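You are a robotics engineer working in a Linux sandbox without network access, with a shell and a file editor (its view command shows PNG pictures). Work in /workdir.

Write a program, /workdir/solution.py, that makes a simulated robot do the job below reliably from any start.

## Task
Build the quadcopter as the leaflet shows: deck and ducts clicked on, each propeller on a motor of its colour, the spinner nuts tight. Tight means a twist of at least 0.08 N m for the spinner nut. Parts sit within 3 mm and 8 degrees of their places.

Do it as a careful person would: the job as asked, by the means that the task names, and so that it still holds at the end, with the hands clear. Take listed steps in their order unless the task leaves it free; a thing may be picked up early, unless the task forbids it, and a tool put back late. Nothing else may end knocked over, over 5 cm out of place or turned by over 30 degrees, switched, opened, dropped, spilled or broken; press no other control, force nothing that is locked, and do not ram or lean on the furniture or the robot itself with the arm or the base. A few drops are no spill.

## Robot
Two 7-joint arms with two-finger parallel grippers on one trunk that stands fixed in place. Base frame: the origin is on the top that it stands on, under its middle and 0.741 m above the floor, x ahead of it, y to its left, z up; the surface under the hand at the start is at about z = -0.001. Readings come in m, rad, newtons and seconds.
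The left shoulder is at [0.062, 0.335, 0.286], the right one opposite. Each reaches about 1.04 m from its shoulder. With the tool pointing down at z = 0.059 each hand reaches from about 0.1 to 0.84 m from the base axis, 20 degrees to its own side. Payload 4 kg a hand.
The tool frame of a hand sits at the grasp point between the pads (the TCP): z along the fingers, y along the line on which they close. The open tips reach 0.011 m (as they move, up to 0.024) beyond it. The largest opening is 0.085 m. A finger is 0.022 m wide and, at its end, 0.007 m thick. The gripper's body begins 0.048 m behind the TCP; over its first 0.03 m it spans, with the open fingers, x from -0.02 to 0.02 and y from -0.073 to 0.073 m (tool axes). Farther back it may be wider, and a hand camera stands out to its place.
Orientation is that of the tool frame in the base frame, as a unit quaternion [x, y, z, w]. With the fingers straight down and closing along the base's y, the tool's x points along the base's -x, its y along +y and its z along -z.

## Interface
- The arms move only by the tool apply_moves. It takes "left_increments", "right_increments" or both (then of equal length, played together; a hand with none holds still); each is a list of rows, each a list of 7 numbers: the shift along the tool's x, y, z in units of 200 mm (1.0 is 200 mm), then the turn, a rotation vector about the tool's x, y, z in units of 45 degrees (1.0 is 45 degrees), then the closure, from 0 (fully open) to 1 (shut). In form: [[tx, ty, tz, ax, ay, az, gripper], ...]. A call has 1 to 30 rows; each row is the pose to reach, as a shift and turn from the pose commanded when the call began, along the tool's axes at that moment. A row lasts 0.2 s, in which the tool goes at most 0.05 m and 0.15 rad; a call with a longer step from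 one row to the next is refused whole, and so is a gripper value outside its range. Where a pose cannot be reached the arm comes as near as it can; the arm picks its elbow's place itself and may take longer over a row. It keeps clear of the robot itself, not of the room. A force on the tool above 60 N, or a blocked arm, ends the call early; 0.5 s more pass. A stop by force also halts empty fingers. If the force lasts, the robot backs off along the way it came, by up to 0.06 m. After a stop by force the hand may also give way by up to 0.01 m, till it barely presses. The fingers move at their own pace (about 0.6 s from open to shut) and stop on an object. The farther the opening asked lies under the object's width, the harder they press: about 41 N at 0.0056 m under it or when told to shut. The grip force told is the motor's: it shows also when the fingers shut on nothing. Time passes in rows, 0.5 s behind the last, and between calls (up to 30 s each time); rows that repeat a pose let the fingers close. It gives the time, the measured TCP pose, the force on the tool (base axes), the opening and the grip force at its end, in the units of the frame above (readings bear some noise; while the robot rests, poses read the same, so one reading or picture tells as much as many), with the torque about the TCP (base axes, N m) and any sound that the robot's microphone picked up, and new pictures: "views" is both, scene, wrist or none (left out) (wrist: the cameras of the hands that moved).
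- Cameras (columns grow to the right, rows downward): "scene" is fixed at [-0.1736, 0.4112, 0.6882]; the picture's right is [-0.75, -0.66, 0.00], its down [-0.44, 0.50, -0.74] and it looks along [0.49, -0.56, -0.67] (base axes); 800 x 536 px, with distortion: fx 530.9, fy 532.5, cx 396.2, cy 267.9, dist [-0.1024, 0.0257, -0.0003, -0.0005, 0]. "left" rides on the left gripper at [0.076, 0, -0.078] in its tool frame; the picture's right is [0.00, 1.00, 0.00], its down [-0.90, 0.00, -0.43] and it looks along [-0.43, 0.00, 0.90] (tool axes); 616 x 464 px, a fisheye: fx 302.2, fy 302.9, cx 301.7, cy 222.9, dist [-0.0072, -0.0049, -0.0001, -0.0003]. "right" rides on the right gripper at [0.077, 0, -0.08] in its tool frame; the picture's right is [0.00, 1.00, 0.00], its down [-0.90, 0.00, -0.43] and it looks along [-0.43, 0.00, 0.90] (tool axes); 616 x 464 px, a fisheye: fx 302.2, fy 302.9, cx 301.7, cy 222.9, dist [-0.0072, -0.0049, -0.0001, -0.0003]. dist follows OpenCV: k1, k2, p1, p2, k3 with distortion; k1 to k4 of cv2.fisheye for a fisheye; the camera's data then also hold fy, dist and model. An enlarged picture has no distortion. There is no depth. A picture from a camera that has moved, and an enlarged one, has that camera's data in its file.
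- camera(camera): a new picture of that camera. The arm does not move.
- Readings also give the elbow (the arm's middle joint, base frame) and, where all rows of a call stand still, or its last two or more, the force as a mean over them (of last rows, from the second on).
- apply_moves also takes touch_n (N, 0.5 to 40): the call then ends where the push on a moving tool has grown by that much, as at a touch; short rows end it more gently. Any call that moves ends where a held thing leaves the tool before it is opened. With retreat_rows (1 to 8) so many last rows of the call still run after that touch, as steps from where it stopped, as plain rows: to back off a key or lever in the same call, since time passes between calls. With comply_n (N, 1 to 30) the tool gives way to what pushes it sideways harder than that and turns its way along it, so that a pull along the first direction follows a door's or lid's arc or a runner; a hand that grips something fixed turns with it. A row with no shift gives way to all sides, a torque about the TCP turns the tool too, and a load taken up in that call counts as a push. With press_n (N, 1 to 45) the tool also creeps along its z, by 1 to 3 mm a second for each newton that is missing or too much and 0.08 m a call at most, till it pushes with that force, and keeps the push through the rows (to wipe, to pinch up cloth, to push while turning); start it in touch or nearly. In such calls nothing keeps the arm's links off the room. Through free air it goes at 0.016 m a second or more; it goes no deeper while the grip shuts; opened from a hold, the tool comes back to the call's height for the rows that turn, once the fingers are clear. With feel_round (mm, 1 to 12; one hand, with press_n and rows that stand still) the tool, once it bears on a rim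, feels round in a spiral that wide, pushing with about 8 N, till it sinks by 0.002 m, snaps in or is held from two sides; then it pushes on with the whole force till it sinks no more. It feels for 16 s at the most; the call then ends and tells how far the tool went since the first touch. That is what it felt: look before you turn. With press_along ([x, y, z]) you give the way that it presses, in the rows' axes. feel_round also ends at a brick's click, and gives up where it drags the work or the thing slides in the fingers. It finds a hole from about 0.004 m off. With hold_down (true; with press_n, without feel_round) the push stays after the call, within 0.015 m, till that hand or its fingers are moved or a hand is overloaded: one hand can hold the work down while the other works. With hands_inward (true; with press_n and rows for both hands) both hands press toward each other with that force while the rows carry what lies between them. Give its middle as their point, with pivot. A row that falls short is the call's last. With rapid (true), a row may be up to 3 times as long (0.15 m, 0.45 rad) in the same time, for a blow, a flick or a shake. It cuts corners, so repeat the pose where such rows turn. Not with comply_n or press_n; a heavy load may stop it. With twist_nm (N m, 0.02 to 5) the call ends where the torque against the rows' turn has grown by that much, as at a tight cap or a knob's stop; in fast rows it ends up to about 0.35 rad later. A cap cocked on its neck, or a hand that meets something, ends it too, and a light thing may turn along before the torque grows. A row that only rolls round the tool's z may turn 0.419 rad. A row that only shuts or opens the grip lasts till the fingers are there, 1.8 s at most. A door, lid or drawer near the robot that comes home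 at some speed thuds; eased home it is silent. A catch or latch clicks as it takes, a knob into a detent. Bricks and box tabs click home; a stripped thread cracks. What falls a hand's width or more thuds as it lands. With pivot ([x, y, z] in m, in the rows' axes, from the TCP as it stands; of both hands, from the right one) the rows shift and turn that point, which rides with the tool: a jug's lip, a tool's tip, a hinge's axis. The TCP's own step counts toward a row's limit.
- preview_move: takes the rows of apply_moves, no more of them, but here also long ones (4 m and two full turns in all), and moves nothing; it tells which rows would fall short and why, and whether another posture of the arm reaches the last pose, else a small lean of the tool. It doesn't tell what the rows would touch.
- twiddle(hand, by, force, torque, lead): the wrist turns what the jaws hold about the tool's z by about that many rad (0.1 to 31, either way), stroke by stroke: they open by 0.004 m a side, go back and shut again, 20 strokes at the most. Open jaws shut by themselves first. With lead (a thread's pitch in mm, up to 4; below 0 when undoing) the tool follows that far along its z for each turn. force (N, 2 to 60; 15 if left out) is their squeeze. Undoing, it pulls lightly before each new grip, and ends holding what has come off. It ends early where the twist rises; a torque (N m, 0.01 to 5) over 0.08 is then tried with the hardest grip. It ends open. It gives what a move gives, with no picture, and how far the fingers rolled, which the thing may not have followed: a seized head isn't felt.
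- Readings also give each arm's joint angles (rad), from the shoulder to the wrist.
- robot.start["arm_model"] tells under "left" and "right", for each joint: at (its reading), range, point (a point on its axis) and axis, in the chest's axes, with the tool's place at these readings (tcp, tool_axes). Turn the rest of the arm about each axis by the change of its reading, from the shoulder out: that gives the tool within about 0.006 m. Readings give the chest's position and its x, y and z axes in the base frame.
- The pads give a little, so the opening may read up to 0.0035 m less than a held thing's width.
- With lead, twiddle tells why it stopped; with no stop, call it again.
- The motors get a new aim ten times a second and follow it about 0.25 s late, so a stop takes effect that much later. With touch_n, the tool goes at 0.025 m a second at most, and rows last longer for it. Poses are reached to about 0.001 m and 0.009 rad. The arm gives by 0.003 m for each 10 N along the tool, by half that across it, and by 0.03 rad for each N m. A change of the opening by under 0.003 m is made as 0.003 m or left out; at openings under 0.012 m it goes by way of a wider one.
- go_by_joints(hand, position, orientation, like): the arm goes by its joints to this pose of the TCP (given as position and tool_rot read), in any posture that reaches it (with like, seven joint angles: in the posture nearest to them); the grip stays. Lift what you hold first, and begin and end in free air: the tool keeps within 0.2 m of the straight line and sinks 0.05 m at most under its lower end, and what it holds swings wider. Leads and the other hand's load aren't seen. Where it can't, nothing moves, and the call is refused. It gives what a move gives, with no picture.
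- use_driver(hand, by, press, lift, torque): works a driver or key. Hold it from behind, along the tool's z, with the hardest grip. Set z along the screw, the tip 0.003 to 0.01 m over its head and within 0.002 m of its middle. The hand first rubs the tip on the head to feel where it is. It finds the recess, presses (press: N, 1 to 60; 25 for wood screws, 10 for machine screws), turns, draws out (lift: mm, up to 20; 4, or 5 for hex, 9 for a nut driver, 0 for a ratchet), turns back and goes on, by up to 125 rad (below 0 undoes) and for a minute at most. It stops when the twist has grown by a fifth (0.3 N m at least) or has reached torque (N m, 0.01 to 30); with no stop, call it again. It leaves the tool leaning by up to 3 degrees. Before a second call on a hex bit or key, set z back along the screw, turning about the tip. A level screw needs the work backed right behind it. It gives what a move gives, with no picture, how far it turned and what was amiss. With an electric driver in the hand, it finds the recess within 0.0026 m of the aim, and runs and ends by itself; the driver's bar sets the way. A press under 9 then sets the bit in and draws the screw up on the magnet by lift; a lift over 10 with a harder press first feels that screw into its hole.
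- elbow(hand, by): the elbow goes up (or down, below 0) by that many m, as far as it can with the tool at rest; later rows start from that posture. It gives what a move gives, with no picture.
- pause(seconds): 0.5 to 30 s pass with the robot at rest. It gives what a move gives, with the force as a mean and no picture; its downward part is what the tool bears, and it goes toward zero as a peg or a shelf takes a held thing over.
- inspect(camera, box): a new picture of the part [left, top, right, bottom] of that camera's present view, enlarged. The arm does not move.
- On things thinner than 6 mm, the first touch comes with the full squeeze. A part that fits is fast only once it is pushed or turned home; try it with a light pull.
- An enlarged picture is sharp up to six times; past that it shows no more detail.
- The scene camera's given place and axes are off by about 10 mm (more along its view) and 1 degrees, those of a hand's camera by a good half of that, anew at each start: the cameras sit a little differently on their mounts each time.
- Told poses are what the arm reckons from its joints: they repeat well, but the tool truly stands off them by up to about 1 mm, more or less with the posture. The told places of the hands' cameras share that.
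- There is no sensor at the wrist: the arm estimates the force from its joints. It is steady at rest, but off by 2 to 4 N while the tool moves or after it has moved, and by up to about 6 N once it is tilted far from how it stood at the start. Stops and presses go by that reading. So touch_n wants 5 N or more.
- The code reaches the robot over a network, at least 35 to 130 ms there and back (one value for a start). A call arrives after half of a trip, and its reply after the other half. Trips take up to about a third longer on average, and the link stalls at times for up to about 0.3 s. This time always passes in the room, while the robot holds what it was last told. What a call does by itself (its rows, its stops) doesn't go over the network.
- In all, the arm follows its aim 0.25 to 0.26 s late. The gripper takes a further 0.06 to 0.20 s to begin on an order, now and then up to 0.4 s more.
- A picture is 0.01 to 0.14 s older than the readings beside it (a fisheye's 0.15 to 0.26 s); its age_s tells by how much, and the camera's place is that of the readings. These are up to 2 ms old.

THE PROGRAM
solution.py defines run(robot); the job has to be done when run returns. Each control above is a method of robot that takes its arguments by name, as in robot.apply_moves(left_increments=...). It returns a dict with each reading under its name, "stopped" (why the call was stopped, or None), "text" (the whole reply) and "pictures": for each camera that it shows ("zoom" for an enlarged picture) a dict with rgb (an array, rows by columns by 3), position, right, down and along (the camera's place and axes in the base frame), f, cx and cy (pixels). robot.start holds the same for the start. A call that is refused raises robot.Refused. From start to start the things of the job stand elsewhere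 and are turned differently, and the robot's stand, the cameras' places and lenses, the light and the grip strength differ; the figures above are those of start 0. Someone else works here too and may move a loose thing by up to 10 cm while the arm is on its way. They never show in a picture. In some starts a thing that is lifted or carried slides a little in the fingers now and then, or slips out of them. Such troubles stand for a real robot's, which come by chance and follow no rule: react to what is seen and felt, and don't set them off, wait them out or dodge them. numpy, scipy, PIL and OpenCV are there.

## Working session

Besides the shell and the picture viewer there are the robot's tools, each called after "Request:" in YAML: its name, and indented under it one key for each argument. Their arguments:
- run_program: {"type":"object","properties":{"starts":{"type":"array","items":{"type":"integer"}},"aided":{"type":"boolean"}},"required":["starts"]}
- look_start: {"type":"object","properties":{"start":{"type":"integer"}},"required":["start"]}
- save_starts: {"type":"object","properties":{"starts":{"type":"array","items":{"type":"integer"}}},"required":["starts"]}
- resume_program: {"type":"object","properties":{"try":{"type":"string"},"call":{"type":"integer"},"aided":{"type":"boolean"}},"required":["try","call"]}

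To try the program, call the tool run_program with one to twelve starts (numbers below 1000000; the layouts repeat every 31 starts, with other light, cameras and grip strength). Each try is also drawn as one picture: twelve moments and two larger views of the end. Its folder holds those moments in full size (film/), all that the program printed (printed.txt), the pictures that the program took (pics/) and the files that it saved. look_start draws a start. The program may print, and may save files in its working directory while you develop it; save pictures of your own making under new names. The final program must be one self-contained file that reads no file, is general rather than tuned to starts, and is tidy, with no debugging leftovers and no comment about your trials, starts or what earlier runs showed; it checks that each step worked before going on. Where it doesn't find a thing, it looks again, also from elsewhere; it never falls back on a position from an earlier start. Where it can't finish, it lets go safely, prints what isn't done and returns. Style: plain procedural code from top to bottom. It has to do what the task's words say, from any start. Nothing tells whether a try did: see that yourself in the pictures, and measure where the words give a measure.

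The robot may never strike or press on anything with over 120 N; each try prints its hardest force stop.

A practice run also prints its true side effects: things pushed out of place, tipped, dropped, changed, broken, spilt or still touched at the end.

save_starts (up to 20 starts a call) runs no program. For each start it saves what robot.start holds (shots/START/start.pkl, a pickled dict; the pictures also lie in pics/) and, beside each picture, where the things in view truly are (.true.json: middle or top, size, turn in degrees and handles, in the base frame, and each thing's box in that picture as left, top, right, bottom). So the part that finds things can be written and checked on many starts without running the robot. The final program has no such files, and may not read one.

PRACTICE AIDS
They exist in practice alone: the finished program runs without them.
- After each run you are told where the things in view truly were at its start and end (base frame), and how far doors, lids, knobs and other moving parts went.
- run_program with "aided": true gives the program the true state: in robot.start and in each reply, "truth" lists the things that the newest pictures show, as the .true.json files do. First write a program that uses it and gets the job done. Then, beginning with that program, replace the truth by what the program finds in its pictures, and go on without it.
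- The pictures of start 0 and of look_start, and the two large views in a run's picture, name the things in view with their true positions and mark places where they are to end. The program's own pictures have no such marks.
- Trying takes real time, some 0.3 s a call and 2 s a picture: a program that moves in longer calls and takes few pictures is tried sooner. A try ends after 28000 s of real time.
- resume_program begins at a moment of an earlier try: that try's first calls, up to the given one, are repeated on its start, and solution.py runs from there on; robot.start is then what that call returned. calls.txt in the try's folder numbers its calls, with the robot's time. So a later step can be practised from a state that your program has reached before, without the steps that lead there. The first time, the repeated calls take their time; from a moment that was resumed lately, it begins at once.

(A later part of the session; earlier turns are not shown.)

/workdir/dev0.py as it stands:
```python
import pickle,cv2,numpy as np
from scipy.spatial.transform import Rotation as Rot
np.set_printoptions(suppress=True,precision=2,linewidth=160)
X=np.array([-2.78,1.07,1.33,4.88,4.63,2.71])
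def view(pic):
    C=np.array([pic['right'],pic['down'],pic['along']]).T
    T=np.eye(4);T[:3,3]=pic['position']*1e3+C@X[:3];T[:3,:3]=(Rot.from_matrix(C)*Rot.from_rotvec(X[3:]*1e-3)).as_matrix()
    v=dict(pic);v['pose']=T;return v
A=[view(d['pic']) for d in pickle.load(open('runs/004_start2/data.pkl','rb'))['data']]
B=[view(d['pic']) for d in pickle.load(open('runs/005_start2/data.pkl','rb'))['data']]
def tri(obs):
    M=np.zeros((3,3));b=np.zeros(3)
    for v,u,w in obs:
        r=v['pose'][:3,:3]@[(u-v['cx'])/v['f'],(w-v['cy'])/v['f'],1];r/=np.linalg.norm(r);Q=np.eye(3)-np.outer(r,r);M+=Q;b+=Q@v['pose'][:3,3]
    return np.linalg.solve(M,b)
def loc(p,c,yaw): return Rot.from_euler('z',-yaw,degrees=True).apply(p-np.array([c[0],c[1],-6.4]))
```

View /workdir/tmp/m.png

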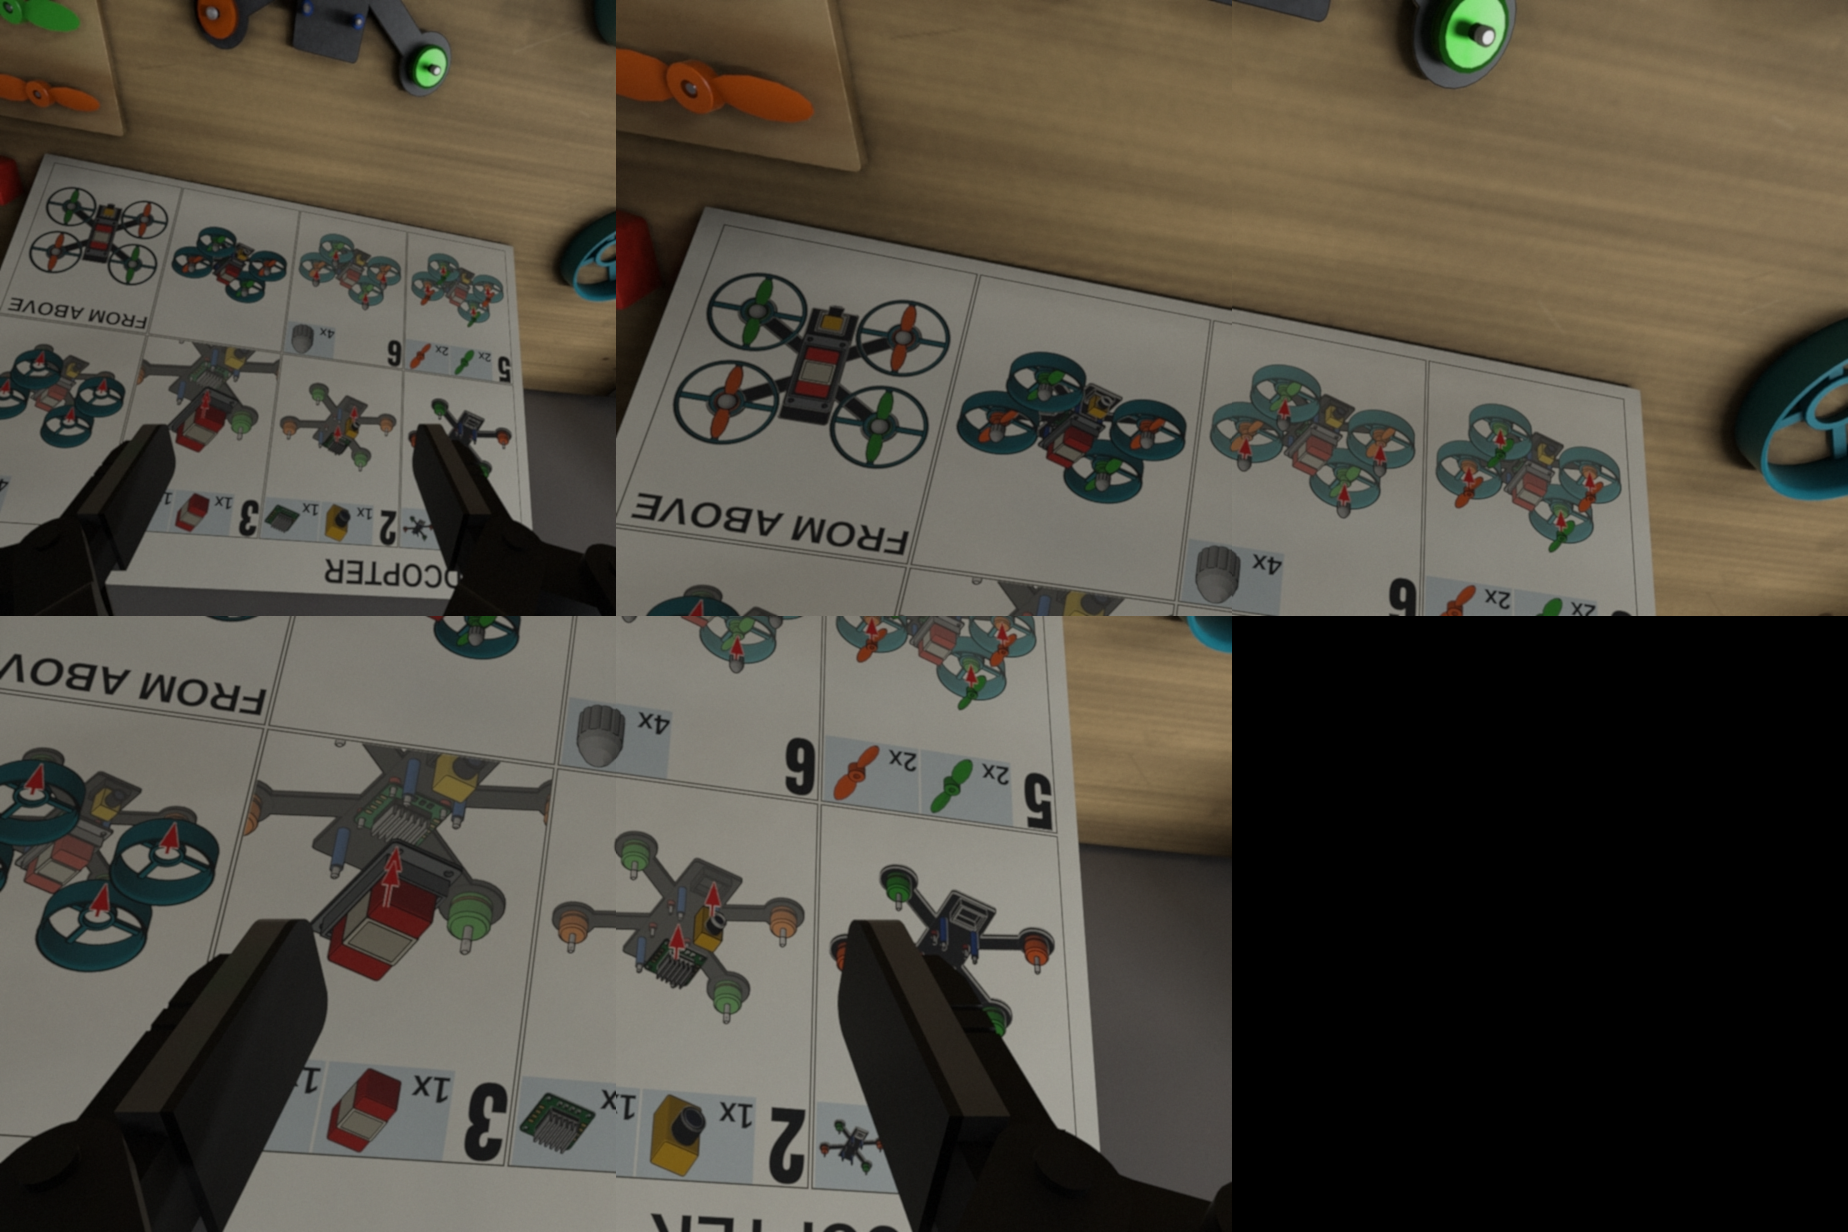

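View /workdir/tmp/m2.png

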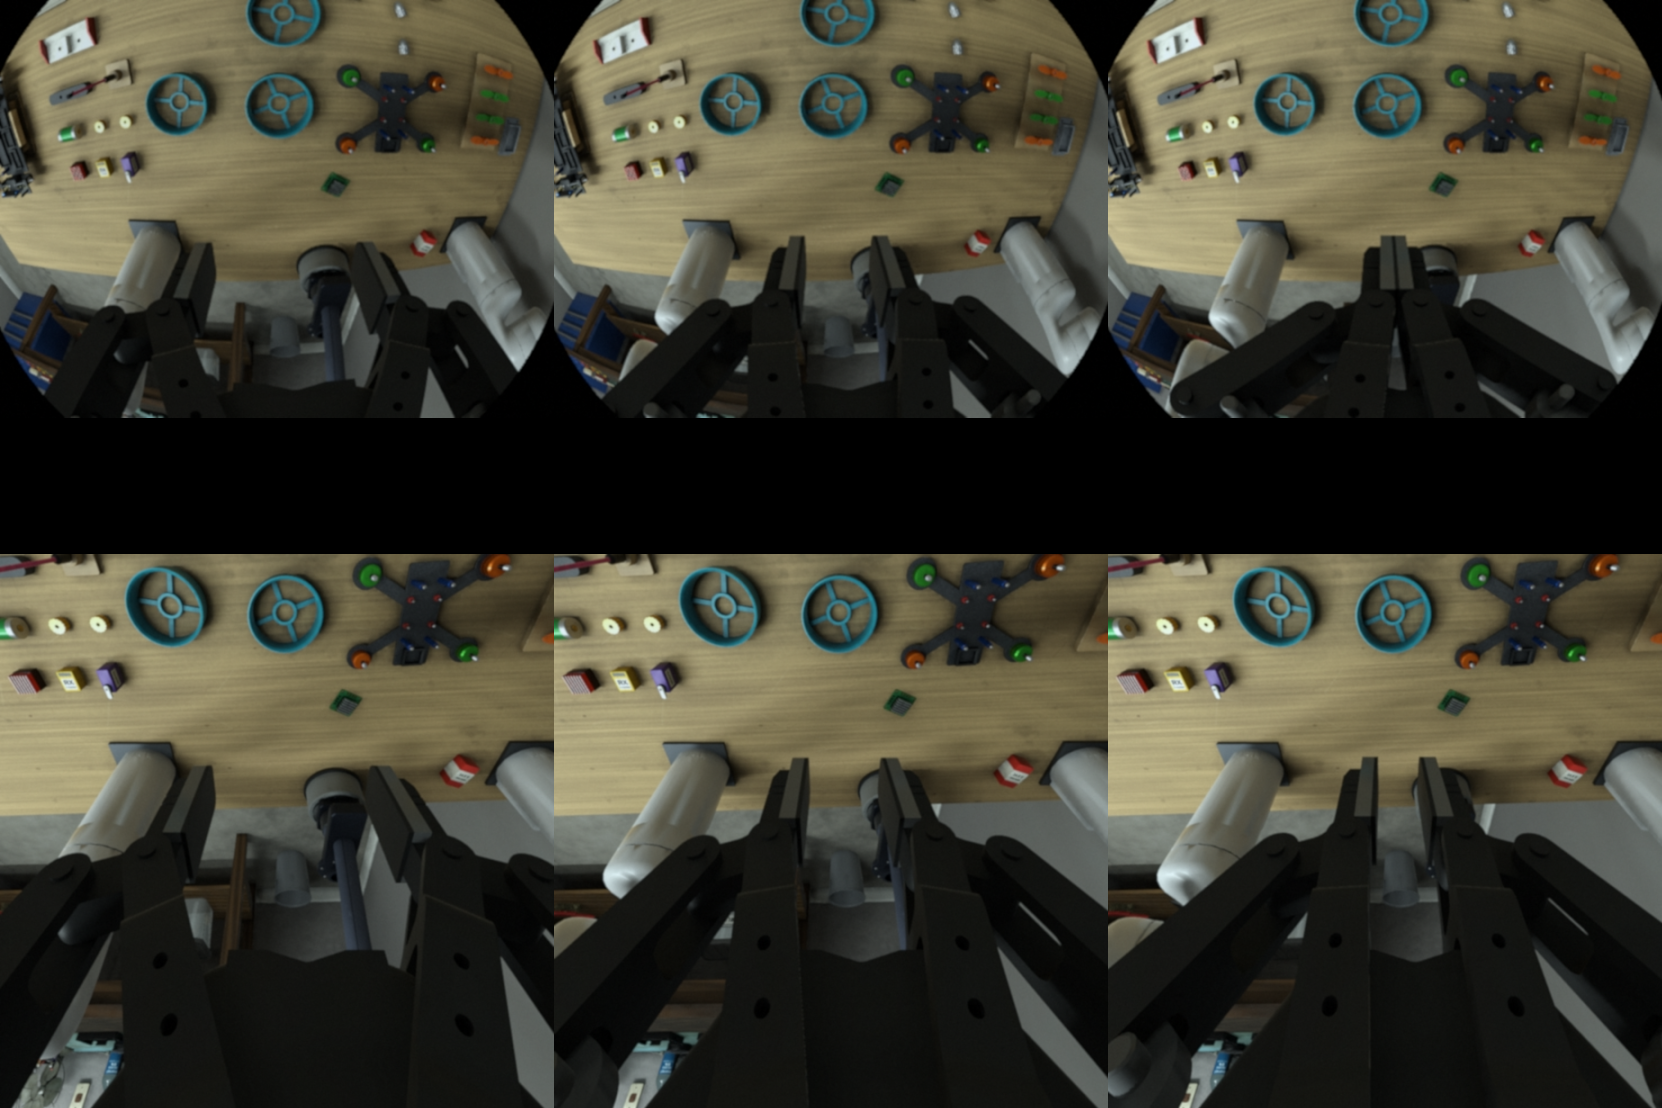

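```bash
cd /workdir && python3 - <<'E'
import pickle,numpy as np
d=pickle.load(open('runs/006_start2/data.pkl','rb'))
for i in (0,1):
    print({k:(v if k!='rgb' else v.shape) for k,v in d['data'][i]['pic'].items()})
print(d['data'][0]['r'])
print(d['start'].keys())
print([ (t['name'],t['centre'],t['size'],t['yaw']) for e in d['data'] for t in e['truth'] if 'leaf' in t['name']][:3])
print(set(t['name'] for e in d['data'] for t in e['truth']))
E
cat geo.py
```

```text
{'position': array([ 0.3797, -0.2111,  0.3929]), 'right': array([-1.    ,  0.0035,  0.0037]), 'down': array([0.0044, 0.9638, 0.2663]), 'along': array([-0.0027,  0.2664, -0.9638]), 'f': 302.2, 'cx': 301.7, 'cy': 222.9, 'fy': 302.9, 'dist': array([-0.0072, -0.0049, -0.0001, -0.0003]), 'model': 'fisheye', 'age_s': 0.181, 'rgb': (464, 616, 3)}
{'position': array([ 0.3797, -0.211 ,  0.3929]), 'right': array([-1.    ,  0.0035,  0.0037]), 'down': array([0.0044, 0.9638, 0.2663]), 'along': array([-0.0027,  0.2663, -0.9638]), 'f': 256.5, 'cx': 549.9, 'cy': 549.9, 'age_s': 0.178, 'rgb': (616, 616, 3)}
{'stopped': None, 'text': 'time_s: 12.8\nleft_position: [0.3496, 0.3503, 0.3404]\nleft_tool_rot: [-0.706, 0.708, 0.0, 0.002]\nleft_wrist_force: [-0.8, -2.2, -1.1]\nleft_mean force: [-0.89, -2.1, -1.07]\nleft_moment: [0.36, -0.07, -0.13]\nleft_opening: 0.0852\nleft_grasp_force: 0.0\nleft_joint angles: [-0.052, -0.047, 0.017, 1.798, 0.003, 1.389, 1.641]\nleft_elbow: [0.04, 0.334, 0.7061]\nright_position: [0.38, -0.1501, 0.3002]\nright_tool_rot: [-0.704, 0.705, -0.06, -0.063]\nright_wrist_force: [0.3, -0.1, 0.4]\nright_mean force: [0.33, -0.13, 0.5]\nright_moment: [0.05, 0.11, 0.0]\nright_opening: 0.0852\nright_grasp_force: 0.0\nright_joint angles: [1.143, 0.255, 0.668, 1.649, -0.003, 1.375, -2.058]\nright_elbow: [0.112, -0.2328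, 0.692]\nchest position: [-0.0, 0.0001, 0.2857]\nchest axes: [[1.0, 0.0, 0.0], [0.0, 1.0, 0.0], [0.0, 0.0, 1.0]]', 'time_s': 12.8, 'left_position': [0.3496, 0.3503, 0.3404], 'left_tool_rot': [-0.706, 0.708, 0.0, 0.002], 'left_wrist_force': [-0.8, -2.2, -1.1], 'left_mean force': [-0.89, -2.1, -1.07], 'left_moment': [0.36, -0.07, -0.13], 'left_opening': 0.0852, 'left_grasp_force': 0.0, 'left_joint angles': [-0.052, -0.047, 0.017, 1.798, 0.003, 1.389, 1.641], 'left_elbow': [0.04, 0.334, 0.7061], 'right_position': [0.38, -0.1501, 0.3002], 'right_tool_rot': [-0.704, 0.705, -0.06, -0.063], 'right_wrist_force': [0.3, -0.1, 0.4], 'right_mean force': [0.33, -0.13, 0.5], 'right_moment': [0.05, 0.11, 0.0], 'right_opening': 0.0852, 'right_grasp_force': 0.0, 'right_joint angles': [1.143, 0.255, 0.668, 1.649, -0.003, 1.375, -2.058], 'right_elbow': [0.112, -0.2328, 0.692], 'chest position': [-0.0, 0.0001, 0.2857], 'chest axes': [[1.0, 0.0, 0.0], [0.0, 1.0, 0.0], [0.0, 0.0, 1.0]]}
dict_keys(['stopped', 'text', 'time_s', 'left_position', 'left_tool_rot', 'left_wrist_force', 'left_moment', 'left_opening', 'left_grasp_force', 'left_joint angles', 'left_elbow', 'right_position', 'right_tool_rot', 'right_wrist_force', 'right_moment', 'right_opening', 'right_grasp_force', 'right_joint angles', 'right_elbow', 'chest position', 'chest axes', 'truth', 'pictures', 'arm_model'])
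[]
{'orange propeller', 'small camera', 'quadcopter frame', 'spinner nut', 'flight battery', 'flight board', 'propeller duct', 'battery deck', 'green propeller'}
from dev0 import *
XD=X
COLOURS=["green","orange","red","blue","yellow","teal","board","grey","dark"]
for f in('a_head','b_shapes','d_vision'): exec(open(f'/workdir/src/{f}.py').read())
def overlay(v,items,sc=1):
    im=cv2.resize(v['rgb'][:,:,::-1],None,fx=sc,fy=sc,interpolation=cv2.INTER_CUBIC)
    im=(255*(im/255.)**0.7).astype(np.uint8)
    for m,p in items:
        P,N=contours(m,p,v)
        for u in (project(v,P)+.5)*sc-.5: cv2.circle(im,(int(u[0]*8),int(u[1]*8)),8,(255,0,255),-1,cv2.LINE_AA,3)
    return im
for v in A+B:v['bodies']=[]
def fitgeo(make,par,pose,views,reaches=(2,1.5,1,0.7,0.5,0.4),fix=(),base=np.eye(4),zt=-6.4):
    names=[k for k in par if k not in fix];par=dict(par);pose=np.array(pose,float)
    offs=np.zeros((len(views),3))
    def P_(pose): return shift(pose[0],pose[1],zt+0.00085*(pose[0]-320))@turn(Z*pose[2]*DEG)@base
    for reach in reaches:
        m=make(**par);ms=[make(**{**par,k:par[k]+1e-4}) for k in names]
        Js=[];ss=[];ws=[]
        for vi,v in enumerate(views):
            T=shift(*offs[vi])@P_(pose);eye=v['pose'][:3,3];e=apply(inverse(T),eye)
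            p,n,o,f=all_contours(m,e);pr=apply(T,p+.25*o)
            f=f&in_picture(v,project(v,apply(T,p)),6)&~hidden(pr+.5*unit(eye-pr),eye,[(m,T)])
            Pw=apply(T,p[f]);Nw=n[f]@T[:3,:3].T
            s,w=edge_offsets(v,Pw,Nw,reach)
            J=[]
            for mm in ms:
                pp=all_contours(mm,e)[0]
                J.append(((pp-p)[f]*n[f]).sum(1)/1e-4 if len(pp)==len(p) else np.zeros(f.sum()))
            J=np.clip(np.array(J).T,-50,50)
            Jv=np.zeros((len(s),3*len(views)));Jv[:,3*vi:3*vi+3]=Nw
            Js.append(np.c_[J,Nw[:,:2],np.cross(Pw-T[:3,3],Nw)[:,2]*DEG,Jv]);ss.append(s);ws.append(w)
        J=np.vstack(Js);s=np.concatenate(ss);w0=np.concatenate(ws);x=np.zeros(J.shape[1]);n=len(names)
        pri=np.r_[np.ones(n)*0.3,[1e-3]*3,np.ones(3*len(views))*3];x0=np.r_[np.zeros(n+3),-offs.ravel()]
        for it in range(6):
            w=w0/(1+((s-J@x)/(reach/3))**2)
            x=np.linalg.solve(J.T@(J*w[:,None])+np.diag(pri),J.T@(w*s)+pri*x0)
        for k,d in zip(names,x):par[k]+=d
        pose+=x[n:n+3];offs+=x[n+3:].reshape(-1,3)
    print({k:round(float(v),2) for k,v in par.items()},pose,'rms',np.sqrt((w*(s-J@x)**2).sum()/w.sum()).round(3),'offs',offs.mean(0),offs.std(0))
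    m=make(**par)
    return [(m,shift(*o)@P_(pose)) for o in offs]
```

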